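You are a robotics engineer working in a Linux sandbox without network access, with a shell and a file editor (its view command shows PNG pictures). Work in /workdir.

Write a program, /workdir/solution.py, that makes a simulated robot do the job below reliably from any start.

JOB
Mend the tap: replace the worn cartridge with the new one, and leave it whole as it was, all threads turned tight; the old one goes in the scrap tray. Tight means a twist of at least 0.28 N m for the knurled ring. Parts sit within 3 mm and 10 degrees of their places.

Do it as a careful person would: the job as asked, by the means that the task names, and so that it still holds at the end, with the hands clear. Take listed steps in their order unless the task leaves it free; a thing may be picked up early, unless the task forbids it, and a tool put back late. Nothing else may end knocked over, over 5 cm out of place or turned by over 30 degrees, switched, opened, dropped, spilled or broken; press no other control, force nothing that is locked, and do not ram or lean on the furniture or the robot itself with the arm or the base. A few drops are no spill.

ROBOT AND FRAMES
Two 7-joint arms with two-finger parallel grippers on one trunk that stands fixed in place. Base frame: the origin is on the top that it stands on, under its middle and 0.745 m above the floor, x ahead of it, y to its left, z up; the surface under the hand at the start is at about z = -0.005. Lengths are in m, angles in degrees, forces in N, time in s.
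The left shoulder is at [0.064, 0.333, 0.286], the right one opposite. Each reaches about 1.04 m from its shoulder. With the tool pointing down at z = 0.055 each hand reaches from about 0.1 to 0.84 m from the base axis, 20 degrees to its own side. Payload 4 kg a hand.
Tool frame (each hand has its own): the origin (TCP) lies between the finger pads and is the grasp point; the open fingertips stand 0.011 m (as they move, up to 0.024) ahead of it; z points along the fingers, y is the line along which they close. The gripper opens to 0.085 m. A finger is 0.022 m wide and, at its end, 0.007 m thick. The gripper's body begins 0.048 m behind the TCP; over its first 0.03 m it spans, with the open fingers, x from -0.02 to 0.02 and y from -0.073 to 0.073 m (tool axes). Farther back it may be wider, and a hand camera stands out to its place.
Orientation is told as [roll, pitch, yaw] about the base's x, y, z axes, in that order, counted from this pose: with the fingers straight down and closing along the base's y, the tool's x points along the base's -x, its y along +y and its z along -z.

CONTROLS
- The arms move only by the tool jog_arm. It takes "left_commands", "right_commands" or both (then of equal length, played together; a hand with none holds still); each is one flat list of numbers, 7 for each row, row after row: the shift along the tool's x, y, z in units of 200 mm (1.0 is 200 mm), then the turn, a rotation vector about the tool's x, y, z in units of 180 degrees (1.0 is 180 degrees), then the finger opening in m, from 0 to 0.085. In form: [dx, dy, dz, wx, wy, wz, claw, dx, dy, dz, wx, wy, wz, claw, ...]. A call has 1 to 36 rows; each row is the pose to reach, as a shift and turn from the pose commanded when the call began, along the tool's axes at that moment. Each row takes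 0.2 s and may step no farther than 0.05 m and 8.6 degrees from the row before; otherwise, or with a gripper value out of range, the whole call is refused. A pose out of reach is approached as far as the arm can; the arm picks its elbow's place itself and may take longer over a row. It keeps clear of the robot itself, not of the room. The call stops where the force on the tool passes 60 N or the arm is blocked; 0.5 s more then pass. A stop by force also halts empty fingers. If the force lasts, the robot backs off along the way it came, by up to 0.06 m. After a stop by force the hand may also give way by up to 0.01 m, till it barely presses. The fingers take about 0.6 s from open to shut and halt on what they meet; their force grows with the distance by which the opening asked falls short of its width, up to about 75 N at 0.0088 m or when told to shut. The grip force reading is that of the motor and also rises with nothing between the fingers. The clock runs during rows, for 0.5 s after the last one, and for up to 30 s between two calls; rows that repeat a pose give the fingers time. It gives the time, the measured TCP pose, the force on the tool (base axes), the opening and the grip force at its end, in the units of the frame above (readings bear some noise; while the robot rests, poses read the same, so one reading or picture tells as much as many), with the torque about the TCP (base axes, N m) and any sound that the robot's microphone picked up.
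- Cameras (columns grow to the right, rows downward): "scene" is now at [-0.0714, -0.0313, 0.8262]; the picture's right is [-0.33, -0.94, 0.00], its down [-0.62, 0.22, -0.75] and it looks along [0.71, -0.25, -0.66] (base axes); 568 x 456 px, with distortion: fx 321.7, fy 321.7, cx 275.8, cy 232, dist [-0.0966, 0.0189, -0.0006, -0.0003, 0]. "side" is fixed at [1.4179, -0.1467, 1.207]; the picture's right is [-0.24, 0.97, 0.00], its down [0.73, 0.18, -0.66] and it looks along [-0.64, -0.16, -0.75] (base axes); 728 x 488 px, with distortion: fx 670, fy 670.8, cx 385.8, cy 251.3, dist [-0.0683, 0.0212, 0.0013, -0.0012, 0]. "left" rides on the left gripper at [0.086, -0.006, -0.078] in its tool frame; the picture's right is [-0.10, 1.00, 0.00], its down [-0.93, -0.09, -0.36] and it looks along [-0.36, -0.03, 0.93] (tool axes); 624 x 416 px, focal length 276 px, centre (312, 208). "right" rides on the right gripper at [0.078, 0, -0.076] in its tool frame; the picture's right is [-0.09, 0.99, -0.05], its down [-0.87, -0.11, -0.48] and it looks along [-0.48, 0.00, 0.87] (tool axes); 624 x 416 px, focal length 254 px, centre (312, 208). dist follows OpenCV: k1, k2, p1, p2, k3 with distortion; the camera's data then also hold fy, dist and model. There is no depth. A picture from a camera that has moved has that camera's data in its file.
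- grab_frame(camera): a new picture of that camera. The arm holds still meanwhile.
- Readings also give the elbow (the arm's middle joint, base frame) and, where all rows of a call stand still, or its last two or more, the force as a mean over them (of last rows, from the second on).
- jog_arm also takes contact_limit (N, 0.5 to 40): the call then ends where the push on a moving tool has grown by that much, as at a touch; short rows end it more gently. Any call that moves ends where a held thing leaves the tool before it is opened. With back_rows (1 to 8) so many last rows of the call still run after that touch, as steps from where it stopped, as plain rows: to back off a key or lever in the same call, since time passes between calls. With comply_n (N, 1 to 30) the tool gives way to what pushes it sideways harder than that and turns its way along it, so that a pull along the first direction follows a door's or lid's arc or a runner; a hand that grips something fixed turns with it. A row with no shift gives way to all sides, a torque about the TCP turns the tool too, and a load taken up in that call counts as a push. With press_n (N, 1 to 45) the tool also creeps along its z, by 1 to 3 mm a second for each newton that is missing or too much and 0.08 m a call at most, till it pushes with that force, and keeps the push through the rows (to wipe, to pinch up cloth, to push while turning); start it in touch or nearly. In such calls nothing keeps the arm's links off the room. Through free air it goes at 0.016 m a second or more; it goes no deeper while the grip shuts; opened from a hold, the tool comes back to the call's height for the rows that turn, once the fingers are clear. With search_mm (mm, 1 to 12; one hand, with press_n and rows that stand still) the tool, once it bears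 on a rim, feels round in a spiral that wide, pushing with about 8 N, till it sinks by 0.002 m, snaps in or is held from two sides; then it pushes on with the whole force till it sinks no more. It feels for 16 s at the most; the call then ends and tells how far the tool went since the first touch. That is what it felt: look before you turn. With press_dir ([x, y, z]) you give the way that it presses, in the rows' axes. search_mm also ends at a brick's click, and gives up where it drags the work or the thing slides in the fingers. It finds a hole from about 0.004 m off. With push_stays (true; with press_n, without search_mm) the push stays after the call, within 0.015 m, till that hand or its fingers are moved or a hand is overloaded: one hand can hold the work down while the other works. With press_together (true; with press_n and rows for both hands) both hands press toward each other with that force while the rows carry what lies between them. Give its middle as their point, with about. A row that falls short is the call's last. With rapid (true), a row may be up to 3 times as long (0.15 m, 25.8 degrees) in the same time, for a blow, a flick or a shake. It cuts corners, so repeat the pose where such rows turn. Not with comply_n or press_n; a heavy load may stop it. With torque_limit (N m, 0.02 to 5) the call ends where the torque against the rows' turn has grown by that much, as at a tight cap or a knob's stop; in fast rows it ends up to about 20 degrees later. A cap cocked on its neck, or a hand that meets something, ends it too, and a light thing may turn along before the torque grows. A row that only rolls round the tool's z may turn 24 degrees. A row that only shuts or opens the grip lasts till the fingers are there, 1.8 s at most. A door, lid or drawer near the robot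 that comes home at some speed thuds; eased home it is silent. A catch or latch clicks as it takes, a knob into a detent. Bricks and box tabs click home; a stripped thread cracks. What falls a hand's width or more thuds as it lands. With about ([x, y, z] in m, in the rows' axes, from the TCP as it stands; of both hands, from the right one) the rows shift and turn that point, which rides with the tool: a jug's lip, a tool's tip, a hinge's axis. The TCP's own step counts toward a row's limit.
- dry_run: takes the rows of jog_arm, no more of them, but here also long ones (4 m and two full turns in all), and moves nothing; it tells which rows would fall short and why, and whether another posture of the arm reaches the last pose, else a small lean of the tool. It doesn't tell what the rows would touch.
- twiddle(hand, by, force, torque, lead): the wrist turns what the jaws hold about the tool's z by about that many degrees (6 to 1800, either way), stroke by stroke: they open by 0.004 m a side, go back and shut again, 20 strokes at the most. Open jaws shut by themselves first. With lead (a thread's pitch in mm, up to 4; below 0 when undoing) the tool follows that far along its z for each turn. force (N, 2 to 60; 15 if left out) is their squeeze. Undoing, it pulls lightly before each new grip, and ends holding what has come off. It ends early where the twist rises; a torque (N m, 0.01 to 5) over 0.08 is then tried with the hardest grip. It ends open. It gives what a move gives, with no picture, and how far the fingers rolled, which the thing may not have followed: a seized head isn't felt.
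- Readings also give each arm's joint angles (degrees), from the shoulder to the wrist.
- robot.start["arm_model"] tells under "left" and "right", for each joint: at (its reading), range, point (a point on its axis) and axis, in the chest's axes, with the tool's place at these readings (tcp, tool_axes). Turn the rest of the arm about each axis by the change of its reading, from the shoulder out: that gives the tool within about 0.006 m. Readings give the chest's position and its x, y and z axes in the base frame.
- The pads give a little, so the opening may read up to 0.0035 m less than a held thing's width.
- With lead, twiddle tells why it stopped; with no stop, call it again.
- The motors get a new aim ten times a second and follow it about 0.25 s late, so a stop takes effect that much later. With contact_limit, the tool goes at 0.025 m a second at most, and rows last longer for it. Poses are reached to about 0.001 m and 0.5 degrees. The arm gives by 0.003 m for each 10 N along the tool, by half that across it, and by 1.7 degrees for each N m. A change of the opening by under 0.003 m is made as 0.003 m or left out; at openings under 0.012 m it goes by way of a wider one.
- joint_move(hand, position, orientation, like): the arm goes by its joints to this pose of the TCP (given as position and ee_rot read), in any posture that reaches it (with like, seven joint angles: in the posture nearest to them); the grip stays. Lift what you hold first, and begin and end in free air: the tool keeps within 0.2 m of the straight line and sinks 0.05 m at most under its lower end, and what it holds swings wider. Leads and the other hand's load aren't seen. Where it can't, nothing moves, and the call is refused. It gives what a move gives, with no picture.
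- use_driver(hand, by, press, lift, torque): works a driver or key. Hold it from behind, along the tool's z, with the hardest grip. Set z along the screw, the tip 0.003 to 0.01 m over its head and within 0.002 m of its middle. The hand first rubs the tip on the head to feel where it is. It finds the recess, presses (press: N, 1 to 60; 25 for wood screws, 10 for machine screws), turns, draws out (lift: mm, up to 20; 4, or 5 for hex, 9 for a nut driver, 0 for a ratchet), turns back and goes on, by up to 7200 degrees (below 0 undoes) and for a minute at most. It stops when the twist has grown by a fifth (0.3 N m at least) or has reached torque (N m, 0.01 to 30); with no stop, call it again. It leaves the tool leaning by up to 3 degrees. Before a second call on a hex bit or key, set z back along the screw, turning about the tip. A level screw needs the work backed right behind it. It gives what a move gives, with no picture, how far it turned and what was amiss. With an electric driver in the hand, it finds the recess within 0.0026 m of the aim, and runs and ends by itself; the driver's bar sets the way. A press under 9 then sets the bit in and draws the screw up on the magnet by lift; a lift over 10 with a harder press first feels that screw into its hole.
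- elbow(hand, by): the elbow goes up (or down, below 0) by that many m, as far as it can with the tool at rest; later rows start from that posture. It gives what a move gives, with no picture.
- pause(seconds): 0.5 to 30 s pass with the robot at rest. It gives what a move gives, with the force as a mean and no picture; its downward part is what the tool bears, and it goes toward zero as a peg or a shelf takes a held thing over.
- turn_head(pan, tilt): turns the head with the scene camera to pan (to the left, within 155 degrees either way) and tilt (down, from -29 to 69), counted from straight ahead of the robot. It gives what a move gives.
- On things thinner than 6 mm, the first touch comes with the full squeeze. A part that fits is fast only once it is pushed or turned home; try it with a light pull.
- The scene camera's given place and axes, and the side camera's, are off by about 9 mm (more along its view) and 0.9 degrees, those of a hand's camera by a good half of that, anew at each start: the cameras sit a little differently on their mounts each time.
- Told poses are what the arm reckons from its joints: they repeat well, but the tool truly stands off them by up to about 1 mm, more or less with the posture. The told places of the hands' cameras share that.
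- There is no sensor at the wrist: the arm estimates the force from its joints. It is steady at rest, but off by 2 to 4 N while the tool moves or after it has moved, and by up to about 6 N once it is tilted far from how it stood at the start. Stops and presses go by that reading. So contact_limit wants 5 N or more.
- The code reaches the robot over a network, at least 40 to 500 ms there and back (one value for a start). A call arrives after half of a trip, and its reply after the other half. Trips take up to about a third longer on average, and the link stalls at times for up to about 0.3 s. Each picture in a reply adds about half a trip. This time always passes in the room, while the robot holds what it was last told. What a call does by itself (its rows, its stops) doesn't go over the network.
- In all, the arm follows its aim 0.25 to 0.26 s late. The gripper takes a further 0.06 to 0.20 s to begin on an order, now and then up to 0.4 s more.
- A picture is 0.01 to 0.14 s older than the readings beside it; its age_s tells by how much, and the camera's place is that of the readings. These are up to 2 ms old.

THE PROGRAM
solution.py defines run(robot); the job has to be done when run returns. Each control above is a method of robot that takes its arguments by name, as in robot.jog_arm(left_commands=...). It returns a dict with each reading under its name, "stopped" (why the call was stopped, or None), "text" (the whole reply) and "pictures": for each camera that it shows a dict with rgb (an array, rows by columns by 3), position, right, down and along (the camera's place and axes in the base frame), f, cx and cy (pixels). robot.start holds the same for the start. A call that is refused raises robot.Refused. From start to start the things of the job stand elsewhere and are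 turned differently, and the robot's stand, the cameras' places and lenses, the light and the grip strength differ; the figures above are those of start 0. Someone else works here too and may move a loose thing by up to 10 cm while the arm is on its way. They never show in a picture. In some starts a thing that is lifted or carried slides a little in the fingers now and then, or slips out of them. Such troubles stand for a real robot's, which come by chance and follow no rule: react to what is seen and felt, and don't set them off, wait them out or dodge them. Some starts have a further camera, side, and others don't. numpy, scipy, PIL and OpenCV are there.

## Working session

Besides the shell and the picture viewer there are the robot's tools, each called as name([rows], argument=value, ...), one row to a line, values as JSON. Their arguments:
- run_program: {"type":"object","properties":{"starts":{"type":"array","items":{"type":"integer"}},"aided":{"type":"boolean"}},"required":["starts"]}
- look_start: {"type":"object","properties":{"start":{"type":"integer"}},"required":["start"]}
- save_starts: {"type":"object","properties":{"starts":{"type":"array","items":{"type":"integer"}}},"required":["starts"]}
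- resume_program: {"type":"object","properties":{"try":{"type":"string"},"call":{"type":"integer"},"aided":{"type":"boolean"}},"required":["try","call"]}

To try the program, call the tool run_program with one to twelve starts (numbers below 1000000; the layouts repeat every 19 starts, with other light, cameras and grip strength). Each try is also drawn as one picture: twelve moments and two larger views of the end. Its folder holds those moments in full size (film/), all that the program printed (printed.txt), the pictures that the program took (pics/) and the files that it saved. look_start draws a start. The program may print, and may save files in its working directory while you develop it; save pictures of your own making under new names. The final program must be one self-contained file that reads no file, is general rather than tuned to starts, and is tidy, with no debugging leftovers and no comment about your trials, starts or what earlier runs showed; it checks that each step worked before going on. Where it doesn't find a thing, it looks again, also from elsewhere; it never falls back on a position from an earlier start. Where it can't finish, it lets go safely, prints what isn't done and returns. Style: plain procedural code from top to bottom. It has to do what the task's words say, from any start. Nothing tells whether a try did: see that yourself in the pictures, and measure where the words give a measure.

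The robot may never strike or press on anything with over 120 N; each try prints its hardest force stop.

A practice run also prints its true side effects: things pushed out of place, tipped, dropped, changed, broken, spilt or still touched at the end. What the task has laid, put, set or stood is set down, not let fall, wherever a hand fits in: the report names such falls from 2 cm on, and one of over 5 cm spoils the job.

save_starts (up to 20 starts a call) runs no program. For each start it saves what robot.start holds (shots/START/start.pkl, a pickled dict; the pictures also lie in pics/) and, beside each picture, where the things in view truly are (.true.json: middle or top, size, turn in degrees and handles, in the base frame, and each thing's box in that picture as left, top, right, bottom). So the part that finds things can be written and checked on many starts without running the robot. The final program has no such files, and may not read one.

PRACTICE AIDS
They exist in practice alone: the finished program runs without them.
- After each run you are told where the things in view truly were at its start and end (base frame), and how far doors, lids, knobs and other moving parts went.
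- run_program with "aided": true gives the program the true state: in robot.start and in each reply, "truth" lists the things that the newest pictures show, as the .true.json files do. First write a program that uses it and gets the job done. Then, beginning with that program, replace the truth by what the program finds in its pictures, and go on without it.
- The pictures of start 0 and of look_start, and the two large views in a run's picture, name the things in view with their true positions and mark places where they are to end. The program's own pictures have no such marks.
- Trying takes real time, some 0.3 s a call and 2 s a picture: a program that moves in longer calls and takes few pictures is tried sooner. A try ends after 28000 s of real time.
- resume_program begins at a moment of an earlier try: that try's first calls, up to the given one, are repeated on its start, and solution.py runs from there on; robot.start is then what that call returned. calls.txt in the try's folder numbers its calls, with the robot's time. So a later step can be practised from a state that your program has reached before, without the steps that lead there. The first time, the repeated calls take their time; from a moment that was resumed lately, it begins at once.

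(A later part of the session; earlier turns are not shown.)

View /workdir/runs/070_start286/film.png

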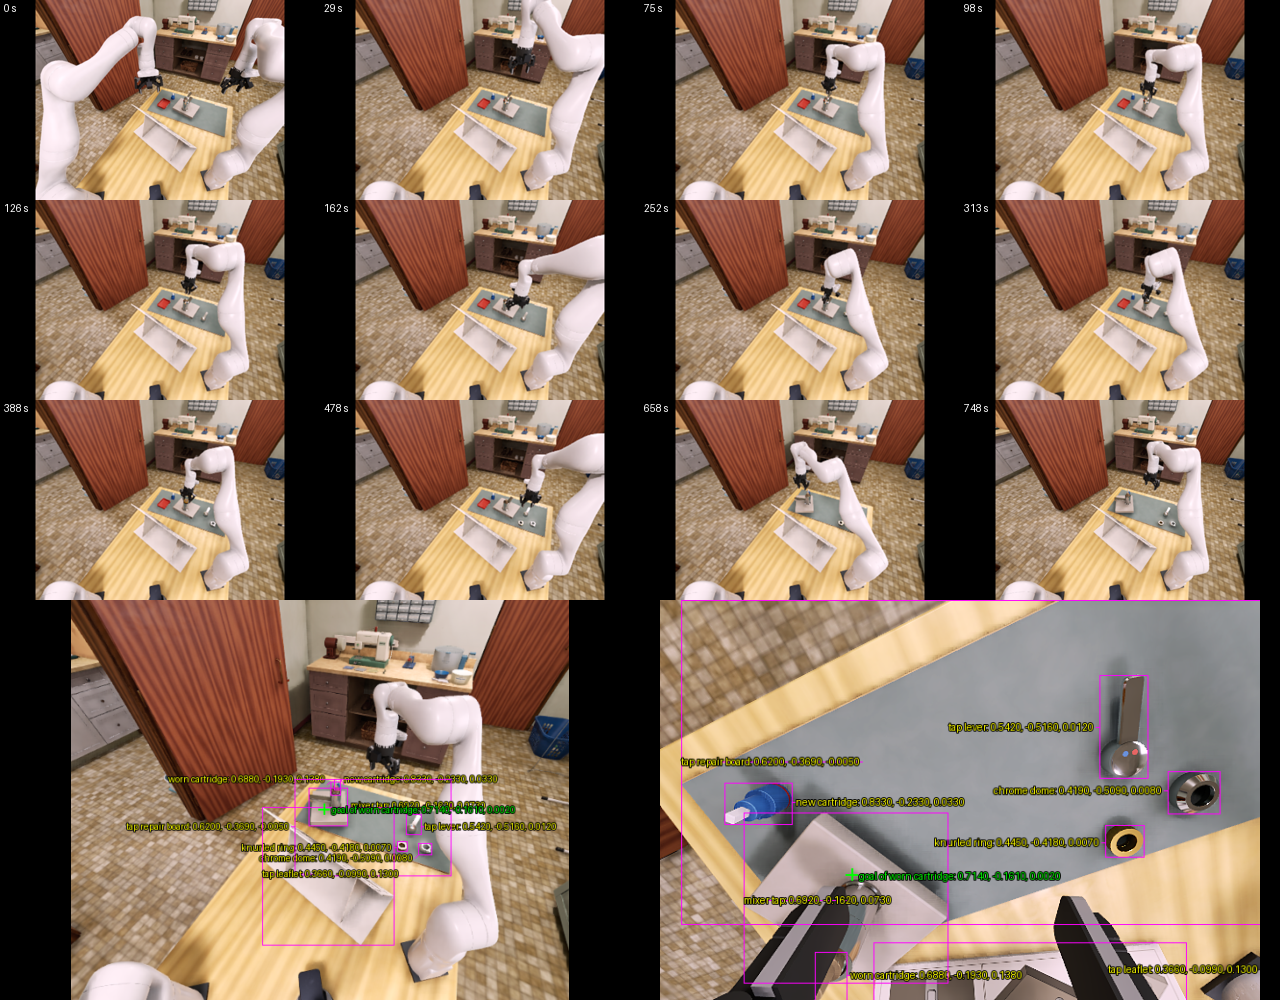

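```bash
cd /workdir && cp solution.py old/solution_070.py && ls runs/070_start286 runs/070_start286/pics | head -120 | tr '\n' ' '; echo; sed -n 1,5p runs/070_start286/calls.txt | cut -c1-400; sed -n 218,478p solution.py
```

```text
runs/070_start286: calls.txt film film.png pics printed.txt solution.py  runs/070_start286/pics: 000_left.json 000_left.png 000_right.json 000_right.png 000_scene.json 000_scene.png 000_side.json 000_side.png 012_right.json 012_right.png 014_right.json 014_right.png 017_right.json 017_right.png 019_right.json 019_right.png 022_right.json 022_right.png 026_right.json 026_right.png 028_right.json 028_right.png 040_right.json 040_right.png 052_right.json 052_right.png 075_right.json 075_right.png 087_right.json 087_right.png 089_right.json 089_right.png 091_right.json 091_right.png 094_right.json 094_right.png 096_right.json 096_right.png 098_right.json 098_right.png 101_right.json 101_right.png 103_right.json 103_right.png 105_right.json 105_right.png 107_right.json 107_right.png 126_right.json 126_right.png 130_right.json 130_right.png 190_right.json 190_right.png 194_right.json 194_right.png 212_right.json 212_right.png 278_right.json 278_right.png 282_right.json 282_right.png 284_right.json 284_right.png 349_right.json 349_right.png 351_right.json 351_right.png 353_right.json 353_right.png 355_right.json 355_right.png 357_right.json 357_right.png 359_right.json 359_right.png 361_right.json 361_right.png 363_right.json 363_right.png 367_right.json 367_right.png 370_right.json 370_right.png 372_right.json 372_right.png 374_right.json 374_right.png 376_right.json 376_right.png 378_right.json 378_right.png 382_right.json 382_right.png 384_right.json 384_right.png 386_right.json 386_right.png 388_right.json 388_right.png 391_right.json 391_right.png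 393_right.json 393_right.png 397_right.json 397_right.png 399_right.json 399_right.png 401_right.json 401_right.png 403_right.json 
1 5.3 s jog_arm
2 13.0 s joint_move
3 15.9 s joint_move
4 18.9 s joint_move
5 20.3 s jog_arm


# ---------------------------------------------------------------- moving an arm

def make_arm(robot, hand):
    arm = SimpleNamespace(robot=robot, hand=hand, model=robot.start["arm_model"][hand], reply=robot.start,
                          side=1 if hand == "left" else -1, opening=WIDE, held=None)
    camera, (place, frame) = robot.start["pictures"][hand], pose(arm)
    arm.aim, arm.eye, arm.gaze = (place, frame), (camera["position"] - place) @ frame, camera["along"] @ frame
    return arm


def ask(arm, control, **arguments):
    """Use a control of the robot and keep its readings."""
    try:
        arm.reply = getattr(arm.robot, control)(**arguments)
    except arm.robot.Refused as refusal:
        raise Trouble(f"the robot refused a move ({refusal})") from None
    return arm.reply


def position(arm):
    return np.array(arm.reply[arm.hand + "_position"])


def pose(arm):
    angles = arm.reply[arm.hand + "_ee_rot"]
    return position(arm), Rotation.from_euler("xyz", angles, degrees=True).as_matrix() @ FINGERS_DOWN


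def push(arm, way=DOWN):
    """How hard the tool presses this way; below 0 it pulls."""
    return -way @ arm.reply[arm.hand + "_contact_force"]


def width(arm):
    return arm.reply[arm.hand + "_gripper_width"]


def shoulder(arm):
    return np.array(arm.reply["chest position"]) + at(arm.model["point"][0], arm.model["point"][1][2])


def outward(arm, place):
    return bearing(np.asarray(place)[:2] - shoulder(arm)[:2])


def wrist_angle(arm, place, yaw):
    """How far from the middle of its travel the wrist stands with the tool at this place and yaw."""
    return wrap(yaw - outward(arm, place) - 180)


def wrist_yaw(arm, place, angle=0.0):
    return outward(arm, place) + 180 + angle


def in_reach(arm, place, frame):
    wrist = place - WRIST_TO_TCP * frame[:, 2] - shoulder(arm)
    return np.hypot(*wrist[:2]) > 0.255 + 0.28 * wrist[2] and np.linalg.norm(wrist) < WRIST_REACH


def wrist_bend(arm, place, frame):
    """The angle between the forearm and the tool at a pose within reach, with the elbow up."""
    wrist = place - WRIST_TO_TCP * frame[:, 2] - shoulder(arm)
    span = min(np.linalg.norm(wrist), WRIST_REACH)
    climb = np.arcsin(wrist[2] / span) - np.arccos((span ** 2 + FOREARM ** 2 - UPPER_ARM ** 2) / (2 * span * FOREARM))
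    return np.degrees(np.arccos(at(np.cos(climb) * heading(bearing(wrist)), np.sin(climb)) @ frame[:, 2]))


def lean_to_reach(arm, place, yaw=0.0, point=(0, 0, 0), lean=UPRIGHT):
    """A lean, as near as may be to the given one, with which a point of the tool comfortably reaches a place."""
    for angle in sorted(np.arange(-40, 60, 0.5), key=abs):
        tried = lean + lean_toward(outward(arm, place), angle)
        frame = tool_axes(yaw, tried)
        if in_reach(arm, place - frame @ point, frame):
            return tried
    raise Trouble("a place is out of reach")


def miss(arm, wanted):
    """How far the tool stands off a pose, in mm and in degrees."""
    place, frame = pose(arm)
    return np.linalg.norm(place - wanted[0]) * 1000, np.linalg.norm(twist_between(frame, wanted[1]))


def check_hold(arm):
    """Fingers that shut further have lost their load, unless they have caught it higher up, where it is thinner."""
    grasp = arm.held
    if grasp and width(arm) < grasp.width - 0.004:
        arm.held = None
        stand(arm, 3)
        if width(arm) > 0.004:
            arm.held = altered(grasp, width=width(arm), place=grasp.place - 0.02 * grasp.frame[:, 2])
        raise Trouble(f"the {grasp.name} slipped")


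def jog(arm, poses, **options):
    """Play rows through these poses and tell why they were stopped. arm.aim follows the pose last commanded."""
    place, frame = arm.aim
    numbers = []
    for p, r in poses:
        numbers += [*(frame.T @ (p - place) / 0.2), *(twist_between(frame, r) / 180), arm.opening]
    options[arm.hand + "_commands"] = [float(n) for n in numbers]
    reply = ask(arm, "jog_arm", **options)
    if "out of reach" in reply["text"] or "now the measured one" in reply["text"]:
        arm.aim = pose(arm)
    elif reply["stopped"]:
        line = [between(a, b, s) for a, b in zip([arm.aim] + poses, poses) for s in np.linspace(0, 1, 20)]
        arm.aim = min(line, key=lambda passed: np.hypot(*miss(arm, passed)))
    else:
        arm.aim = poses[-1]
    check_hold(arm)
    return reply["stopped"]


def stand(arm, rows=1, **options):
    return jog(arm, [arm.aim] * rows, **options)


def grip(arm, opening):
    arm.opening, arm.held = min(opening, WIDE), None
    stand(arm)
    return width(arm)


def slide(arm, vector, step, **options):
    count = int(np.clip(np.ceil(np.linalg.norm(vector) / step - 1e-6), 1, 36))
    return jog(arm, [(arm.aim[0] + vector * (i + 1) / count, arm.aim[1]) for i in range(count)], **options)


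def shift(arm, rise, step, **options):
    """Go straight up or down."""
    return slide(arm, -rise * DOWN, step, **options)


def let_go(arm, distance=0.04):
    """Open the fingers and draw them back off the part."""
    grip(arm, width(arm) + PLAY)
    slide(arm, -distance * arm.aim[1][:, 2], 0.015)


def roll(arm, degrees, step=12, lead=0.0, **options):
    """Turn about the tool's own axis, clockwise from above, sinking by lead for each full turn."""
    place, frame = arm.aim
    angles = np.linspace(0, degrees, int(np.ceil(abs(degrees) / step)) + 1)[1:]
    return jog(arm, [(place - [0, 0, lead * a / 360], frame @ turn([0, 0, a])) for a in angles], **options)


def raise_elbow(arm):
    """Bring the elbow back up when it has wandered to one side."""
    wrist = arm.aim[0] - WRIST_TO_TCP * arm.aim[1][:, 2]
    aside = (arm.reply[arm.hand + "_elbow"] - shoulder(arm))[:2] @ heading(outward(arm, wrist) + 90)
    if abs(aside) > 0.22 - 0.2 * apart(wrist, shoulder(arm)):
        ask(arm, "elbow", hand=arm.hand, by=0.3)
        arm.aim = pose(arm)


def move(arm, place, yaw=None, lean=None, step=0.03, rest=0, **options):
    """Go straight through free air, turning the way that keeps the wrist off its stops."""
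    start = arm.aim[0]
    start_yaw, start_lean = yaw_and_lean(arm.aim[1])
    lean = lean_to_reach(arm, place) if lean is None else lean
    by_joint = wrist_yaw(arm, start, -arm.side * arm.reply[arm.hand + "_joint angles"][6])
    start_yaw = by_joint + wrap(start_yaw - by_joint)
    kept = np.clip(start_yaw - wrist_yaw(arm, place), -160, 160)
    yaw = wrist_yaw(arm, place, kept if yaw is None else wrist_angle(arm, place, yaw))
    angle = abs(yaw - start_yaw) + np.linalg.norm(lean - start_lean)
    count = int(max(1, np.ceil(np.linalg.norm(place - start) / step), np.ceil(angle / 7.5)))
    poses = [(start + (place - start) * s,
              tool_axes(start_yaw + (yaw - start_yaw) * s, start_lean + (lean - start_lean) * s))
             for s in np.minimum(np.arange(1, count + rest + 1) / count, 1)]
    for first in range(0, len(poses), 18):
        leg = poses[first:first + 18]
        if jog(arm, leg, **options):
            raise Trouble("the arm was " + arm.reply["stopped"])
        off, askew = miss(arm, leg[-1])
        arm.aim = between(arm.aim, pose(arm), 1.0 if off > 2 or askew > 1.2 else 0.1)
        if off > 15 or askew > 5:
            raise Trouble("the arm fell short of a pose")


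def move_exactly(arm, place, yaw, lean=UPRIGHT):
    for _ in range(3):
        move(arm, place, yaw, lean, step=0.02, rest=3)
        off, askew = miss(arm, (place, tool_axes(yaw, lean)))
        if off < 0.5 and askew < 0.4:
            return
        arm.aim = between(arm.aim, pose(arm), 0.7)


def high_place(arm, way):
    return at(shoulder(arm)[:2] + 0.45 * heading(way), CLEAR_OF_ROOM)


def swing(arm, way):
    """Swing the hand, high above the bench and with the elbow up, till it stands this way from the shoulder."""
    shift(arm, max(CLEAR_OF_ROOM - position(arm)[2], 0), 0.03)
    begin = outward(arm, position(arm))
    for angle in np.linspace(begin, way, int(abs(way - begin) / 45) + 2)[1:].tolist():
        try:
            ask(arm, "joint_move", hand=arm.hand, position=high_place(arm, angle).tolist(),
                orientation=[0, 0, wrap(angle + 180)], like=[-arm.side * angle, 20, 0, 55, 0, 105, 0])
            arm.aim = pose(arm)
        except Trouble:
            move(arm, high_place(arm, angle), angle + 180, UPRIGHT)
        check_hold(arm)
        if arm.reply["stopped"]:
            raise Trouble("the arm was " + arm.reply["stopped"])


def creep(arm, way, goal):
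    """Go gently this way, at most till level with a goal, and tell whether something was met."""
    for _ in range(5):
        free, left = push(arm, way), way @ (goal - arm.aim[0])
        if left < 0.001 or not slide(arm, left * way, 0.0025, contact_limit=6):
            return push(arm, way) - free > 3 and way @ (goal - position(arm)) > 0.001
        met = position(arm)
        slide(arm, 0.0025 * way, 0.0025)
        if way @ (position(arm) - met) < 0.0012:
            return True
    return True


def touch_down(arm, lowest):
    return creep(arm, DOWN, at(arm.aim[0], lowest))


def press(arm, newtons):
    """Lean on what the tool touches, through the arm's own give."""
    for _ in range(10):
        missing = newtons - push(arm)
        if missing < 2.5 or shift(arm, -min(missing / 2600, 0.009), 0.002):
            break


def ease(arm):
    """Take the push or pull off, leaving the tool where it is."""
    shift(arm, position(arm)[2] - arm.aim[0][2], 0.005)


def pull(arm, height, newtons):
    """Rise slowly to a height, pulling no harder than this, and tell whether that was enough."""
    for _ in range(3):
        if not shift(arm, height - arm.aim[0][2], 0.00125, contact_limit=newtons):
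            return True
        ease(arm)
    return False


def lift_lightly(arm, height):
    """Lift the held part to a height if a light pull frees it. If it sticks, or bears the tap's weight, go back."""
    start, free = arm.aim[0][2], min(push(arm), 0)
    for goal in (min(start + 0.008, height), height):
        if not pull(arm, goal, 11) or push(arm) < free - 6:
            shift(arm, start - arm.aim[0][2], 0.002)
            return False
    return True


# ---------------------------------------------------------------- pictures
```

```bash
cd /workdir && sed -n 1566,1662p solution.py; sed -n 978,1136p solution.py
```

```text
# ---------------------------------------------------------------- taking the tap apart

def helper_side(job):
    """1 if the other arm is on the tap's left, -1 if on its right."""
    return np.sign(heading(job.tap.yaw + 90) @ (shoulder(job.helper) - shoulder(job.arm))[:2])


def hold_tap_down(job):
    """Press the other hand's fingertips on the slab beside the column, leaning away from the working hand."""
    helper, tap, side = job.helper, job.tap, helper_side(job)
    tips, tip = on_tap(tap, [0, 52 * side, SLAB_TOP]), [0, 0, tip_length(SHUT)]
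    place, frame = pose(job.arm)
    things, worker = obstacles(job, above=0.06), place + hand_points(width(job.arm)) @ frame.T
    choices = []
    for degrees, yaw in product((20, 26, 32), wrist_yaw(helper, tips, np.arange(-135, 136, 15))):
        lean = lean_to_reach(helper, tips, yaw, tip, lean_toward(tap.yaw - 90 * side, degrees))
        axes = tool_axes(yaw, lean)
        tcp = tips - axes @ tip
        room = min(2 * clearance(things, SHUT, tcp, axes), clearance(worker, SHUT, tcp, axes), 0.05)
        choices.append((room - 0.0002 * degrees, tcp, yaw, lean))
    _, tcp, yaw, lean = max(choices, key=MERIT)
    aside = at(heading(tap.yaw + 90 * side), 0)
    helper.opening = SHUT
    swing(helper, outward(helper, tips) + 45 * helper.side)
    job.way_back = [helper.aim[0]]
    for place in (at(tcp + 0.09 * aside, 0.38), tcp + 0.09 * aside + [0, 0, 0.08]):
        move(helper, place, yaw, lean_to_reach(helper, place, yaw, lean=lean))
        ask(helper, "elbow", hand=helper.hand, by=0.3)
        helper.aim = pose(helper)
        job.way_back.append(place)
    move(helper, tcp + [0, 0, 0.012], yaw, lean, step=0.015, rest=1)
    job.way_back.append(helper.aim[0])
    free = push(helper)
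    if not touch_down(helper, tcp[2] - 0.01):
        raise Trouble("the other hand did not meet the slab")
    press(helper, free + 38)


def release_tap(job):
    """Take the other hand back the way it came."""
    helper = job.helper
    if not job.way_back:
        return
    stand(helper)
    if push(helper) > 10:       # a stop of the working hand may have taken this push off already
        ease(helper)
    helper.aim = pose(helper)
    while job.way_back:
        place, (yaw, lean) = job.way_back.pop(), yaw_and_lean(helper.aim[1])
        with suppress(Trouble):
            move(helper, place, yaw, lean_to_reach(helper, place, yaw, lean=lean if job.way_back else UPRIGHT))
    swing(helper, 90 * helper.side)


def draw_out(job, name):
    """Draw the held part off the tap. If it sits so tight that the loose tap would come along, hold that down."""
    clear = job.arm.aim[0][2] + PARTS[name].travel * job.tap.scale / 1000
    if not lift_lightly(job.arm, clear):
        hold_tap_down(job)
        came = pull(job.arm, clear, 40)
        release_tap(job)
        if not came:
            raise Trouble(f"the {name} is stuck")


def feel_column(job, tcp):
    """Squeeze the ring from two sides to learn the column's place better than by eye."""
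    arm, part, yaw = job.arm, PARTS["ring"], wrist_yaw(job.arm, tcp, 45)
    felt = tcp.copy()
    come_over(job, part, tcp, yaw)
    for yaw in (yaw, yaw - 90):
        if not squeeze(job, part, felt, yaw):
            raise Trouble("the fingers missed the ring")
        stand(arm, 2)
        closing = pose(arm)[1][:, 1]
        felt += closing * (closing @ (position(arm) - felt))
        grip(arm, open_for(job, part))
    follow_tap(job)
    if apart(felt, job.tap.place) < 0.005:
        job.felt_offset, job.tap.place = felt[:2] - job.tap.place, felt[:2]


def turn_back(job, tcp, angle):
    """Open the fingers round the ring and bring the wrist back to this angle for the next stroke."""
    arm = job.arm
    ease(arm)
    grip(arm, open_for(job, PARTS["ring"]))
    back = -arm.side * arm.reply[arm.hand + "_joint angles"][6] - angle
    back += wrap(yaw_and_lean(arm.aim[1])[0] - wrist_yaw(arm, tcp, angle) - back)
    if abs(back) > 12:
        roll(arm, np.clip(back, -STROKE, STROKE))
    move(arm, tcp, wrist_yaw(arm, tcp, angle), UPRIGHT, rest=1)


def grip_ring(job):


# ---------------------------------------------------------------- looking about

def headroom(job, *places):
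    """The height at which the hand and its load are clear of the tap and the leaflet at all of these places."""
    gaps = apart(np.array(places)[:, None], job.leaflet)
    return np.max(job.leaflet[:, 2] + 0.15 - gaps, initial=job.tap.floor + CLEAR_OF_TAP)


def rise(job, *places):
    """Go straight up till the hand and its load are clear of things, here and at these other places."""
    arm = job.arm
    high = at(arm.aim[0], headroom(job, arm.aim[0], *places))
    if arm.aim[0][2] < high[2] - 0.01:
        move(arm, high, lean=lean_to_reach(arm, high, lean=yaw_and_lean(arm.aim[1])[1]), step=0.02)


def travel(job, place, yaw=None, lean=None):
    """Rise, then cross to a place above the things."""
    arm, way = job.arm, np.linspace(job.arm.aim[0], place, 20)
    rise(job, *way)
    if apart(place, arm.aim[0]) > 0.1:
        raise_elbow(arm)
    if headroom(job, *way) > place[2] + 0.01:
        move(arm, at(place, headroom(job, *way)), yaw)
    move(arm, place, yaw, lean, rest=1)
    raise_elbow(arm)


def hover(job, place, yaw=None, lean=None):
    travel(job, at(place, headroom(job, place)), yaw, lean)


def look(job):
    """A picture from the working hand, with the hand itself masked out."""
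    arm = job.arm
    view = make_view(arm.robot.grab_frame(camera=arm.hand)["pictures"][arm.hand], job.fix)
    place, frame = pose(arm)
    view.clear = clear_of(view, [place + hull @ frame.T for hull in hand_hulls(width(arm))], 10)
    return view


def look_down_on(job, place, height=0.3, angle=0):
    """A picture with the hand's camera straight above a place and the wrist near this angle, as reach allows."""
    arm = job.arm
    reach = np.clip(apart(place, shoulder(arm)), 0.28, 0.9)
    eye = at(shoulder(arm)[:2] + reach * heading(outward(arm, place)), job.tap.floor + height)
    squint, choices = np.degrees(np.arccos(arm.gaze[2])), [(-np.inf, wrist_yaw(arm, eye), UPRIGHT)]
    for tried in range(-130, 131, 10):
        yaw = wrist_yaw(arm, eye, tried)
        with suppress(Trouble):
            lean = lean_to_reach(arm, eye, yaw, arm.eye, lean_toward(yaw + 180, max(0, squint - 20)))
            askance = np.degrees(np.arccos(DOWN @ tool_axes(yaw, lean) @ arm.gaze * 0.9999))
            choices.append((-100 * max(askance, 26) - abs(tried - angle), yaw, lean))
    _, yaw, lean = max(choices, key=MERIT)
    tcp = eye - tool_axes(yaw, lean) @ arm.eye
    tcp[2] = max(tcp[2], headroom(job, tcp))
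    travel(job, tcp, yaw, lean_to_reach(arm, tcp, lean=lean))
    return look(job)


def without(job, view, hulls=()):
    """A picture with the tap's body and these other things masked out, and with its cues read."""
    return read_cues(altered(view, clear=clear_of(view, [*tap_hulls(job.tap)[:2], *hulls], 2)), job.mat)


def standing(job, name, thing):
    """The middle and the axes of a part that stands on the mat."""
    return at(thing.place, level(job.tap, PARTS[name].height / 2)), turn([0, 0, thing.yaw or 0])


def spot(job, view, name, near, reach):
    """Where a picture shows the tray or a part standing on the mat, or None."""
    tap, view = job.tap, without(job, view)
    if name == "tray":
        return find_tray(view, near, reach, tap.floor)
    if name in ("lever", "dome"):
        hub, yaw, score = find_lever(view, near, reach, tap.floor, tap.scale)
        if name == "lever":
            return SimpleNamespace(place=hub, yaw=yaw) if score > 0.22 else None
        if score > 0.22:
            view.cues["edge"] *= clear_of(view, [placed(circle(22, 22), hub, tap.floor, 0, tap.scale)], 1)[..., None]
    place, score = find_round(view, name, near, reach, tap.floor, tap.scale)
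    yaw = find_rib(view, place, tap.floor, tap.scale) if name == "new cartridge" else 0
    thing = SimpleNamespace(place=place, yaw=yaw)
    return thing if score > 0.42 and has_colour([view], name, *standing(job, name, thing), tap.scale) else None


def locate(job, name):
    """Find a standing thing from straight above: first where it was last known to be, then all over the mat."""
    places = list(on_tap(job.tap, box((0, 150), (-210, 210, 0), [0]))[:, :2])
    if known := job.loose.pop(name, None):
        places = [known.place] * 2 + sorted(places, key=lambda place: apart(place, known.place))
    for tried, place in enumerate(places):
        for angle in ((0, 40, -40), (-50, 20, 60))[tried % 2]:
            view = look_down_on(job, place, angle=angle)
            thing = spot(job, view, name, place, 0.15)
            if thing is None:
                break
            if known and name == "dome":        # it looks the same all round, so its turn is remembered
                thing.yaw = known.yaw
            if apart(thing.place, place) < 0.02 and thing.yaw is not None:
                job.loose[name] = thing
                return thing
            place = thing.place
    raise Trouble(f"the {name} is not to be found")


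def still_there(job, name, thing, slack):
    """Look from just above a part, and tell whether it stands upright within slack of where it is thought to."""
    middle, axes = standing(job, name, thing)
    middles = grid(middle, 0.02, 0.001, middle[2]).reshape(-1, 3)
    view = softened(without(job, look(job)), 1.3)
    scores = pose_scores([view], name, middles, np.tile(axes, (len(middles), 1, 1)), job.tap)
    return scores.max() > 0.035 and apart(middles[scores.argmax()], middle) < slack


def work_yaw(job, way=0):
    """The yaw over the tap that has the camera look from this side of the spout, as far as the wrist allows."""
    angle = wrist_angle(job.arm, job.tap.place, job.tap.yaw + 180) + way
    return wrist_yaw(job.arm, job.tap.place, np.clip(angle, -135, 135))


def search_tap(job):
    """Look for the slab from high above where it is thought to be, and around there."""
    for u, v in ((70, 0), (70, 120), (70, -120), (190, 0)):
        view = look_down_on(job, on_tap(job.tap, [u, v, 0]), 0.42, (0, 70, -70)[job.attempt % 3])
        score, place, yaw = search_slab(view, job.tap.place, 0.25, job.tap.floor, job.tap.yaw + np.arange(-60, 61, 3))
        if score > 0.35:
            job.tap.place, job.tap.yaw = place, yaw
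            return view
    raise Trouble("the tap is not to be found")


def follow_tap(job):
    """Hover over the column and see where the tap stands now; it is loose and shifts as it is worked on."""
    for _ in range(4):
        hover(job, job.tap.place, work_yaw(job), UPRIGHT)
        seen = track_slab(look(job), job.tap)
        if seen is None:
            job.tap = track_slab(search_tap(job), job.tap, (16, 5)) or job.tap
            continue
        job.tap.place, job.tap.yaw = seen.place + job.felt_offset, seen.yaw
        if apart(job.tap.place, position(job.arm)) < 0.005:
            return
    raise Trouble("the tap is not seen well enough")


def glance(job):
    """A picture from the head. On later tries the arms go aside and the head looks about."""
    robot = job.arm.robot
    if not job.attempt:
        return make_view(robot.start["pictures"]["scene"])
    for arm in (job.arm, job.helper):
        swing(arm, 90 * arm.side)
    ask(job.arm, "turn_head", pan=(35, 0, -35)[job.attempt % 3], tilt=50)
    return make_view(robot.grab_frame(camera="scene")["pictures"]["scene"])
```

```bash
cd /workdir && sed -n 274,352p runs/070_start286/calls.txt | tr '\n' ';'; echo; cat build.sh; ls src tmp/*.py | tr '\n' ' '; wc -l src/*; cat src/*dev* | cut -c1-220 | head -120; cat mkres.py
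```

```text
274 541.0 s jog_arm;275 541.9 s jog_arm;276 542.9 s jog_arm;277 551.3 s jog_arm;278 552.3 s jog_arm;279 559.3 s jog_arm;280 560.2 s jog_arm;281 561.2 s jog_arm;282 562.9 s jog_arm;283 565.6 s jog_arm;284 570.1 s jog_arm;285 571.3 s jog_arm;286 572.2 s jog_arm;287 576.1 s joint_move;288 578.4 s joint_move;289 580.6 s joint_move;290 582.9 s jog_arm;291 587.7 s jog_arm;292 588.7 s jog_arm;293 590.9 s jog_arm;294 598.1 s jog_arm;295 599.1 s jog_arm;296 607.1 s jog_arm;297 608.1 s jog_arm;298 616.2 s jog_arm;299 617.3 s jog_arm;300 618.7 s jog_arm;301 620.5 s jog_arm;302 623.0 s jog_arm;303 624.8 s jog_arm;304 625.0 s grab_frame;305 628.0 s jog_arm;306 628.2 s grab_frame;307 630.7 s jog_arm;308 631.0 s grab_frame;309 634.3 s jog_arm;310 634.5 s grab_frame;311 637.8 s jog_arm;312 638.1 s grab_frame;313 641.2 s jog_arm;314 641.4 s grab_frame;315 644.5 s jog_arm;316 644.8 s grab_frame;317 647.7 s jog_arm;318 647.9 s grab_frame;319 649.0 s jog_arm;320 650.4 s jog_arm;321 653.2 s jog_arm;322 653.4 s grab_frame;323 657.6 s jog_arm;324 657.8 s grab_frame;325 660.8 s jog_arm;326 661.0 s grab_frame;327 664.3 s jog_arm;328 664.6 s grab_frame;329 668.4 s jog_arm;330 668.6 s grab_frame;331 671.8 s jog_arm;332 672.0 s grab_frame;333 673.2 s jog_arm;334 674.5 s jog_arm;335 677.5 s jog_arm;336 677.8 s grab_frame;337 682.1 s jog_arm;338 682.3 s grab_frame;339 685.3 s jog_arm;340 685.5 s grab_frame;341 688.9 s jog_arm;342 689.1 s grab_frame;343 693.0 s jog_arm;344 693.3 s grab_frame;345 696.4 s jog_arm;346 696.7 s grab_frame;347 697.8 s jog_arm;348 699.1 s jog_arm;349 702.1 s jog_arm;350 702.4 s grab_frame;351 706.7 s jog_arm;352 706.9 s grab_frame;
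#!/bin/bash
# build.sh [final] | build.sh dev [extra.py]
cd /workdir; cat src/motion.py src/seeing0.py src/seeing1.py src/seeing2.py src/seeing3.py src/seeing4.py src/job.py > final.py
if [ "$1" = final ]; then cp final.py solution.py; else cat final.py src/debug.py $2 > solution.py; fi
python3 -c "import solution" && wc -l final.py; awk 'length>120{print FILENAME": "FNR" too long"}' final.py
tmp/col.py tmp/col2.py tmp/col3.py tmp/col4.py tmp/col5.py tmp/e249.py tmp/ex.py tmp/ex2.py tmp/ex3.py tmp/final_old.py tmp/force.py tmp/lag.py tmp/lead.py tmp/noforce.py tmp/p1.py tmp/p2.py tmp/p3.py tmp/p4.py tmp/res.py tmp/sh.py tmp/slide.py tmp/solution_check.py tmp/tw.py tmp/tw2.py tmp/two.py tmp/yaw.py tmp/yaw2.py  src: debug.py job.py motion.py seeing0.py seeing1.py seeing2.py seeing3.py seeing4.py    69 src/debug.py
 1013 src/job.py
  474 src/motion.py
   42 src/seeing0.py
   61 src/seeing1.py
  110 src/seeing2.py
  158 src/seeing3.py
  132 src/seeing4.py
 2059 total
import pickle,sys,numpy as np,lzma,base64
run,k,end=sys.argv[1],int(sys.argv[2]),int(sys.argv[3]); st=pickle.load(open(f'runs/{run}/state{k}.pkl','rb'))
if len(sys.argv)>4: exec(sys.argv[4])
for v in st['first_views']: v.rgb=None; v.cues={'edge':np.float32(np.round(v.cues['edge']*8)/8)}
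z=base64.b85encode(lzma.compress(pickle.dumps(st))); open('/workdir/tmp/res.py','w').write('\nimport lzma,base64\n_RESUME=(%d,lzma.decompress(base64.b85decode(%r)),%d)\n'%(k,z,end))cat: 'src/*dev*': No such file or directory
```

```bash
cd /workdir && sed -n 1,64p solution.py; grep -n -E "pull|lift_lightly|draw_out" runs/069_start267/log.txt | grep -v hold_tap | cut -c1-420 | head -30
```

```text
"""Mend a mixer tap: take off its lever, dome and ring, swap the cartridge, and put it together again.

Lengths are in m, except for the models of the things, which are in mm and are scaled to what the camera sees.
A thing's own frame has u along the spout (or its handle or rib), v to the left of that, and z up from its foot.
"""
from contextlib import suppress
from functools import cache
from itertools import combinations, product
from operator import itemgetter
from types import SimpleNamespace

import cv2
import numpy as np
from scipy import ndimage
from scipy.optimize import differential_evolution, least_squares
from scipy.spatial import ConvexHull, cKDTree
from scipy.spatial.transform import Rotation

MERIT = itemgetter(0)       # choices are tuples that begin with how good they are
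FINGERS_DOWN = np.diag([-1.0, 1.0, -1.0])
DOWN = np.array([0, 0, -1.0])
UPRIGHT = np.zeros(3)
UPPER_ARM, FOREARM, WRIST_TO_TCP = 0.421, 0.314, 0.31
WRIST_REACH = 0.705
SHUT, WIDE = 0.0, 0.085
PLAY = 0.014                # how much wider than a part the fingers stand to pass it
CLEAR_OF_ROOM = 0.45        # height at which a hand passes over everything on the bench
CLEAR_OF_TAP = 0.225        # height above the mat at which a hand and its load pass over the tap
MEETING = np.array([0.48, 0, CLEAR_OF_ROOM])        # where a part passes from hand to hand
WORK_MIDDLE, WORK_RADIUS = np.array([0.35, 0]), 0.65        # the part of the bench that the hands reach

SLAB_BACK, SLAB_FRONT, SLAB_SIDE, SLAB_TOP = -49.5, 109.5, 99.4, 28.3
MAT = (0.32, 0.65)
LEAFLET = np.array([(-90, -210, 266), (96, -210, 0), (96, 210, 0), (-90, 210, 266)], float)
DOTS = np.array([[8.0, -4.8, 161.8], [8.0, 4.8, 161.8]])
PITCH = 0.0015
THREAD = 5.5                # how far the ring sinks from its seat as it is screwed down
STROKE = 176
TIGHT = 0.5                 # N m; well over the twist asked for, since the reading is coarse

# size: outer diameter; width: between the pads; grip: of the fingertips above the foot; seat: of the foot on the tap;
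# travel: how far it is lifted to come free; period: the turn after which the fingers fit it again;
# section: radius and height of the corners of its round body; waists: height and width where it can be held anyhow.
CARTRIDGE = dict(size=35, height=72, seat=78.5, travel=45, waists=[(15, 35), (44, 24)],
                 section=[(0, 0), (17.3, 0), (17.3, 30), (12, 30), (12, 52), (5.5, 52), (5.5, 72), (0, 72)])
PARTS = {
    "lever": SimpleNamespace(size=41, height=23.5, width=41, grip=3, seat=138, travel=21, period=180,
                             colours=["grey"], waists=[(3, 41), (11, 41)],
                             section=[(0, 0), (20.5, 0), (20.5, 21), (0, 23.5)]),
    "dome": SimpleNamespace(size=48, height=20, width=48, grip=2.5, seat=115, travel=21, period=30,
                            colours=["grey"], waists=[(8, 48)],
                            section=[(21.7, 0), (24, 0), (24, 14), (18.2, 20.3), (13, 20.3), (13, 18), (21.7, 14)]),
    "ring": SimpleNamespace(size=41, height=17.5, width=40, grip=3, seat=115.5, travel=24, period=15,
                            colours=["brass"], waists=[(11, 40)],
                            section=[(12.5, 0), (17.3, 0), (17.3, 5.5), (20.2, 5.5), (20.2, 17.6), (12.5, 17.6)]),
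    "worn cartridge": SimpleNamespace(width=24, grip=40, period=15, colours=["grey", "brass"], **CARTRIDGE),
    "new cartridge": SimpleNamespace(width=9, grip=55, period=90, colours=["blue"], **CARTRIDGE),
}


class Trouble(Exception):
    """A step did not work."""


70:46 slide<pull<lift_lightly t 108.0 [600.1 -330.6 164.2] [-0.1 -0.2 134.5] F [0.3 0.9 -2.3] T [0.01 -0.01 -0.25] w 40.0   |q 5 38 9 79 -6 63 -40 |new:773,-265,33/-171/0 chro:601,-330,120/44/0 leve:622,-353,154/44/0 mixe:625,-354,54/44/0 scra:715,-166,9/-43/0
71:47 slide<pull<lift_lightly t 110.8 [599.8 -330.9 176.6] [-0.1 -0.2 134.5] F [0.0 -1.0 -2.0] T [0.18 -0.05 -0.11] w 40.0   |q 5 37 9 78 -6 65 -40 |new:773,-265,33/-171/0 chro:601,-330,120/44/0 leve:622,-354,166/44/0 mixe:625,-354,54/44/0 scra:715,-166,9/-43/0
95:67 slide<pull<lift_lightly t 148.8 [600.0 -330.3 140.9] [0.2 0.3 44.4] F [0.2 0.2 -1.0] T [0.05 -0.06 -0.05] w 46.8  {'heard': 'pop'} |q 17 42 30 81 -22 63 -119 |new:773,-265,33/-171/0 knur:601,-330,114/-135/0 chro:601,-330,128/44/0 leve:506,-479,12/44/0 worn:602,-331,110/44/1 mixe:625,-354,54/44/0 scra:715,-166,9/-43/0
96:68 slide<pull<lift_lightly t 151.6 [599.9 -330.5 153.1] [0.2 0.3 44.4] F [0.5 0.5 -1.0] T [-0.1 0.25 -0.03] w 46.8   |q 17 41 30 80 -21 65 -119 |new:773,-265,33/-171/0 knur:601,-330,114/-135/0 chro:601,-330,140/44/0 leve:506,-479,12/44/0 worn:602,-331,110/44/1 mixe:625,-354,54/44/0 scra:715,-166,9/-43/0
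186:152 slide<pull<lift_lightly t 303.5 [600.5 -329.9 147.8] [0.3 -0.1 -92.1] F [-0.2 -0.7 -2.8] T [0.08 -0.24 -0.05] w 40.0   |q -14 42 -24 80 18 62 74 |new:773,-265,33/-171/0 knur:601,-331,130/22/1 chro:611,-554,8/159/0 leve:506,-479,12/44/0 worn:602,-331,110/44/1 mixe:625,-354,54/44/0 scra:715,-166,9/-43/0
187:153 slide<pull<lift_lightly t 306.1 [600.6 -329.9 158.6] [0.3 -0.1 -92.1] F [-1.0 -0.8 -3.1] T [0.06 -0.26 0.01] w 40.0   |q -14 41 -24 79 18 64 75 |new:773,-265,33/-171/0 knur:601,-331,141/22/1 chro:611,-554,8/159/0 leve:506,-479,12/44/0 worn:602,-331,110/44/1 mixe:625,-354,54/44/0 scra:715,-166,9/-43/0
214:175 slide<pull<lift_lightly t 351.5 [600.6 -329.1 141.5] [0.1 0.1 45.2] F [-0.2 -3.4 -9.7] T [0.36 -0.15 -0.15] w 23.2   |q 15 41 26 81 -19 62 -120 |new:773,-265,33/-171/0 knur:452,-550,7/-93/0 chro:611,-554,8/159/0 leve:506,-479,12/44/0 worn:601,-331,115/44/1 mixe:625,-354,54/44/0 scra:715,-166,9/-43/0
215:176 slide<lift_lightly<draw_out t 353.1 [600.7 -329.1 141.7] [0.2 0.1 45.2] F [-5.5 -3.3 5.8] T [0.47 0.12 -0.09] w 23.2   |q 15 41 26 81 -19 62 -120 |new:773,-265,33/-171/0 knur:452,-550,7/-93/0 chro:611,-554,8/159/0 leve:506,-479,12/44/0 worn:601,-331,115/44/1 mixe:625,-354,54/44/0 scra:715,-166,9/-43/0
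234:195 slide<pull<draw_out t 395.1 [601.2 -329.2 185.5] [0.1 0.0 45.2] F [-0.9 -0.7 -1.0] T [0.05 -0.03 -0.23] w 23.2   |q 15 39 27 77 -18 68 -121 |new:774,-266,33/-171/0 knur:453,-551,7/-93/0 chro:611,-554,8/159/0 leve:507,-480,12/44/0 worn:602,-331,159/45/0 mixe:626,-355,54/44/0 scra:716,-166,9/-43/0
235:196 release_tap<draw_out<take_off t 396.1 [639.4 -279.1 52.2] [28.4 -38.7 -133.1] F [-14.9 13.8 33.5] T [-0.35 0.22 0.15] w 0.0   |q 31 78 -8 34 -42 51 -66 |new:774,-266,33/-171/0 knur:453,-551,7/-93/0 chro:611,-554,8/159/0 leve:507,-480,12/44/0 worn:602,-331,159/45/0 mixe:626,-355,54/44/0 scra:716,-166,9/-43/0
237:198 move<release_tap<draw_out t 399.3 [636.6 -276.5 52.7] [26.7 -38.0 -131.7] F [-1.3 -1.7 -0.3] T [-0.27 -0.03 0.14] w 0.0   |q 31 77 -8 34 -41 52 -68 |new:774,-266,33/-171/0 knur:453,-551,7/-93/0 chro:611,-554,8/159/0 leve:507,-480,12/44/0 worn:602,-331,158/45/1 mixe:626,-355,54/44/0 scra:716,-166,9/-43/0
238:199 move<release_tap<draw_out t 401.1 [701.5 -214.0 121.5] [33.0 -38.0 -134.0] F [-3.0 0.1 -3.5] T [-0.46 -0.27 0.37] w 0.0   |q 24 73 -9 33 -42 56 -64 |new:774,-266,33/-171/0 knur:453,-551,7/-93/0 chro:611,-554,8/159/0 leve:507,-480,12/44/0 worn:602,-331,158/45/1 scra:716,-166,9/-43/0 mixe:626,-355,54/44/0
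239:200 move<release_tap<draw_out t 403.8 [701.4 -213.4 379.9] [48.4 -37.6 -139.8] F [-1.5 -1.2 -2.6] T [-0.4 -0.13 0.15] w 0.0   |q 23 54 -10 35 -42 57 -72 |new:774,-266,33/-171/0 knur:453,-551,7/-93/0 chro:611,-554,8/159/0 leve:507,-480,12/44/0 worn:602,-331,158/45/1 mixe:626,-355,54/44/0 scra:716,-166,9/-43/0
240:201 move<release_tap<draw_out t 408.3 [519.7 284.4 446.7] [2.3 -2.3 -122.4] F [-2.1 -1.3 -1.6] T [0.01 -0.37 0.12] w 0.0   |q 7 21 7 55 -6 104 -60 |new:774,-266,33/-171/0 knur:453,-551,7/-93/0 chro:611,-554,8/159/0 leve:507,-480,12/44/0 worn:602,-331,158/45/0 mixe:626,-355,54/44/0 scra:716,-166,9/-43/0
241:202 move<release_tap<draw_out t 409.3 [509.5 312.1 449.5] [0.2 -0.1 -122.5] F [-1.8 0.4 -1.5] T [-0.18 -0.21 0.18] w 0.0   |q 6 20 8 56 -3 104 -58 |new:774,-266,33/-171/0 knur:453,-551,7/-93/0 chro:611,-554,8/159/0 leve:507,-480,12/44/0 worn:602,-332,158/45/1 mixe:626,-355,54/44/0 scra:716,-166,9/-43/0
243:204 swing<release_tap<draw_out t 414.2 [455.1 545.1 449.7] [0.3 0.0 -151.3] F [-1.3 -0.8 -1.8] T [0.07 -0.21 0.12] w 0.0   |q -28 20 2 55 -1 104 1 |new:774,-266,33/-171/0 knur:453,-551,7/-93/0 chro:611,-554,8/159/0 leve:507,-480,12/44/0 worn:602,-331,158/45/0 mixe:626,-355,54/44/0 scra:716,-166,9/-43/0
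244:205 swing<release_tap<draw_out t 416.7 [289.7 717.1 450.1] [-0.1 -0.1 -120.7] F [-1.8 0.4 -0.5] T [-0.2 -0.26 0.07] w 0.0   |q -59 20 1 55 -0 105 0 |new:774,-266,33/-171/0 knur:453,-551,7/-93/0 chro:611,-554,8/159/0 leve:507,-480,12/44/0 worn:602,-331,158/45/0 mixe:626,-355,54/44/0 scra:716,-166,9/-43/0
245:206 swing<release_tap<draw_out t 419.1 [59.0 780.5 449.6] [0.0 0.0 -90.0] F [-1.6 0.4 -1.3] T [-0.12 -0.18 0.08] w 0.0   |q -88 20 3 55 -1 104 1 |new:774,-266,33/-171/0 knur:453,-551,7/-93/0 chro:611,-554,8/159/0 leve:507,-480,12/44/0 worn:602,-331,158/45/0 mixe:626,-355,54/44/0 scra:716,-166,9/-43/0
479:406 slide<pull<lift_lightly t 786.1 [602.4 -330.9 148.2] [0.3 0.0 -92.0] F [0.6 0.4 -1.6] T [-0.01 0.04 0.05] w 39.5   |q -7 40 -11 80 8 61 82 |new:604,-332,110/44/1 knur:603,-331,130/-125/1 chro:611,-554,8/159/0 leve:507,-480,12/44/0 worn:716,-164,37/-166/0 mixe:626,-356,54/44/0 scra:716,-166,9/-43/0
480:407 slide<pull<lift_lightly t 788.9 [602.2 -330.9 159.4] [0.3 0.0 -92.0] F [-0.2 -0.9 -3.6] T [-0.02 0.0 -0.19] w 39.5   |q -7 39 -12 79 8 62 82 |new:604,-332,110/44/1 knur:603,-331,141/-125/1 chro:611,-554,8/159/0 leve:507,-480,12/44/0 worn:716,-164,37/-166/0 mixe:626,-356,54/44/0 scra:716,-166,9/-43/0
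```

```bash
cd /workdir && sed -n 236,292p runs/070_start286/calls.txt | tr '\n' ';'; echo; cat src/debug.py | cut -c1-260
```

```text
236 471.5 s jog_arm;237 472.8 s jog_arm;238 474.2 s jog_arm;239 474.4 s grab_frame;240 477.7 s jog_arm;241 480.9 s jog_arm;242 481.1 s grab_frame;243 484.1 s jog_arm;244 484.3 s grab_frame;245 487.6 s jog_arm;246 488.9 s jog_arm;247 493.5 s jog_arm;248 495.0 s jog_arm;249 496.6 s jog_arm;250 497.9 s jog_arm;251 500.1 s jog_arm;252 501.1 s jog_arm;253 503.2 s jog_arm;254 504.2 s jog_arm;255 506.2 s jog_arm;256 507.2 s jog_arm;257 508.1 s jog_arm;258 509.4 s jog_arm;259 511.8 s joint_move;260 514.3 s joint_move;261 516.6 s joint_move;262 521.8 s jog_arm;263 522.9 s jog_arm;264 524.0 s elbow;265 526.5 s jog_arm;266 527.6 s elbow;267 530.9 s jog_arm;268 532.6 s jog_arm;269 533.6 s jog_arm;270 535.4 s jog_arm;271 537.1 s jog_arm;272 538.6 s jog_arm;273 539.8 s jog_arm;274 541.0 s jog_arm;275 541.9 s jog_arm;276 542.9 s jog_arm;277 551.3 s jog_arm;278 552.3 s jog_arm;279 559.3 s jog_arm;280 560.2 s jog_arm;281 561.2 s jog_arm;282 562.9 s jog_arm;283 565.6 s jog_arm;284 570.1 s jog_arm;285 571.3 s jog_arm;286 572.2 s jog_arm;287 576.1 s joint_move;288 578.4 s joint_move;289 580.6 s joint_move;290 582.9 s jog_arm;291 587.7 s jog_arm;292 588.7 s jog_arm;

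# ---- development only
import time, pickle, json, sys
_T0=time.time(); _D={'n':0,'pics':0}
class _Spy:
    def __init__(s,robot,limit=1600,secs=5400):
        s._r=robot; s.start=robot.start; s.Refused=robot.Refused; s._limit=limit; s._secs=secs; s._log=open('log.txt','w'); s.truth=robot.start.get('truth'); s.last=robot.start; s.heard=[]
    def __getattr__(s,name):
        f=getattr(s._r,name)
        def g(**kw):
            if _D['n']-_D.get('n0',0)>s._limit or time.time()-_T0>s._secs: raise SystemExit('budget')
            r=f(**kw)
            if name!='dry_run': _D['n']+=1
            if r.get('heard'): s.heard.append(str(r['heard']))
            fr=sys._getframe(1); names=[]
            while fr and len(names)<6:
                if fr.f_code.co_name not in('ask','jog','stand','shift','try_step','_w','<module>','run','_run_code','_run_module_as_main','<listcomp>'): names.append(fr.f_code.co_name)
                fr=fr.f_back
            who='<'.join(names[:3])
            if name=='grab_frame':
                cam=kw['camera']; pic=dict(r['pictures'][cam]); pic['truth']=r.get('truth'); pic['read']={k:v for k,v in s.last.items() if k not in('pictures','text','truth')}; pic['cam']=cam; pic['who']=who; J=_D.get('job'); pic['state']=J and {k:getattr(J,k,
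                pickle.dump(pic,open('p%03d.pkl'%_D['n'],'wb')); line='%d pic %s %s'%(_D['n'],cam,who)
            elif name=='dry_run': line='dry '+r['text'][:200]
            else:
                s.last=r
                h=kw.get('hand') or ('left' if 'left_commands' in kw else 'right')
                ex={k:v for k,v in r.items() if not k.startswith(('left_','right_','chest','head','stopped')) and 'joints allow' not in k and k not in('pictures','text','truth','clock','arm_model')}
                line=' '.join(map(str,[_D['n'],who,'t',r['clock'],[round(1000*x,1) for x in r[h+'_position']],r[h+'_ee_rot'],'F',r[h+'_contact_force'],'T',r[h+'_torque'],'w',round(1000*r[h+'_gripper_width'],1),(r['stopped'] or '')[:60]+('(M)' if 'now the measu
                line+=' |q '+' '.join('%.0f'%x for x in r[h+'_joint angles'])
                if r.get('truth'): line+=' |'+' '.join('%s:%s/%.0f/%s'%(t['name'].split()[1 if t['name'].startswith('tap') else 0][:4],','.join('%.0f'%(1000*x) for x in t['centre']),t['yaw'],t['tilt']) for t in r['truth'] if 'centre' in t and 'leaf' not in t['
            s._log.write(line+'\n'); s._log.flush()
            return r
        return g

def _log(*a):
    _D['spy']._log.write('## '+' '.join(map(str,a)).replace('\n',' ')+'\n'); _D['spy']._log.flush()
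def _wrap(name,show):
    f=globals()[name]
    def _w(*a,**k):
        r=f(*a,**k); _log(name,show(a,r)); return r
    globals()[name]=_w
np.set_printoptions(precision=4,suppress=True,linewidth=200)
_wrap('spot',lambda a,r:(a[2],r)); _wrap('find_round',lambda a,r:(a[1],r)); _wrap('find_lever',lambda a,r:r); _wrap('calibrate',lambda a,r:r); _wrap('track_slab',lambda a,r:r); _wrap('search_slab',lambda a,r:r)
_wrap('sound',lambda a,r:'off %.1f'%(1000*(r-a[2]))); _wrap('free_place',lambda a,r:(a[1],r)); _wrap('grip_yaws',lambda a,r:(a[1],r)); _wrap('feel_column',lambda a,r:a[0].felt_offset)
_wrap('still_there',lambda a,r:(a[1],r)); _wrap('likely_places',lambda a,r:np.round(r,3).tolist()); _wrap('examine',lambda a,r:(a[1],round(r[0],2),r[1],r[2][:,2],r[2][:,0]))
_wrap('pick_up',lambda a,r:'w%.3f d%s phi%.0f'%(a[1].width,a[1].depth,slant(a[1].frame)))
_wrap('find_leaflet',lambda a,r:r.mean(0))
_wrap('has_entered',lambda a,r:(round(1000*(position(a[0])[2]-a[1][2]),1),bool(r)))
_try=try_step
def try_step(job,title,*a):
    _D['job']=job; _log('STAGE',title,_D['n'],' '.join(_D['spy'].heard)); _D['spy'].heard.clear()
    st={k:v for k,v in vars(job).items() if k not in('arm','helper')}; st['hand']=job.arm.hand; st['n']=_D['n']; st['opening']=job.arm.opening; st['model']={h.hand:h.model for h in(job.arm,job.helper)}
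    pickle.dump(st,open('state%d.pkl'%[s[0] for s in STEPS].index(title),'wb'))
    return _try(job,title,*a)
_print=print
def print(*a): _print(*a,'[%d]'%_D['n']); _log('PRINT',*a)
_run=run
def run(robot):
    import traceback
    _D['spy']=robot=_Spy(robot)
    try:
        if '_RESUME' in globals():
            st=pickle.loads(_RESUME[1]); _D['n']=_D['n0']=st.pop('n'); robot.start=dict(robot.start,arm_model=st.pop('model')); job=SimpleNamespace(**st)
            job.arm=make_arm(robot,st['hand']); job.helper=make_arm(robot,'left' if st['hand']=='right' else 'right'); job.arm.opening=st['opening']
            for step in STEPS[_RESUME[0]:_RESUME[2]]:
                if not try_step(job,*step): print('gave up'); break
        else: _run(robot)
    except (Exception,SystemExit): print('CRASH',traceback.format_exc()[-700:])
    _log('END',' '.join(robot.heard),'real %.0f'%(time.time()-_T0))
```

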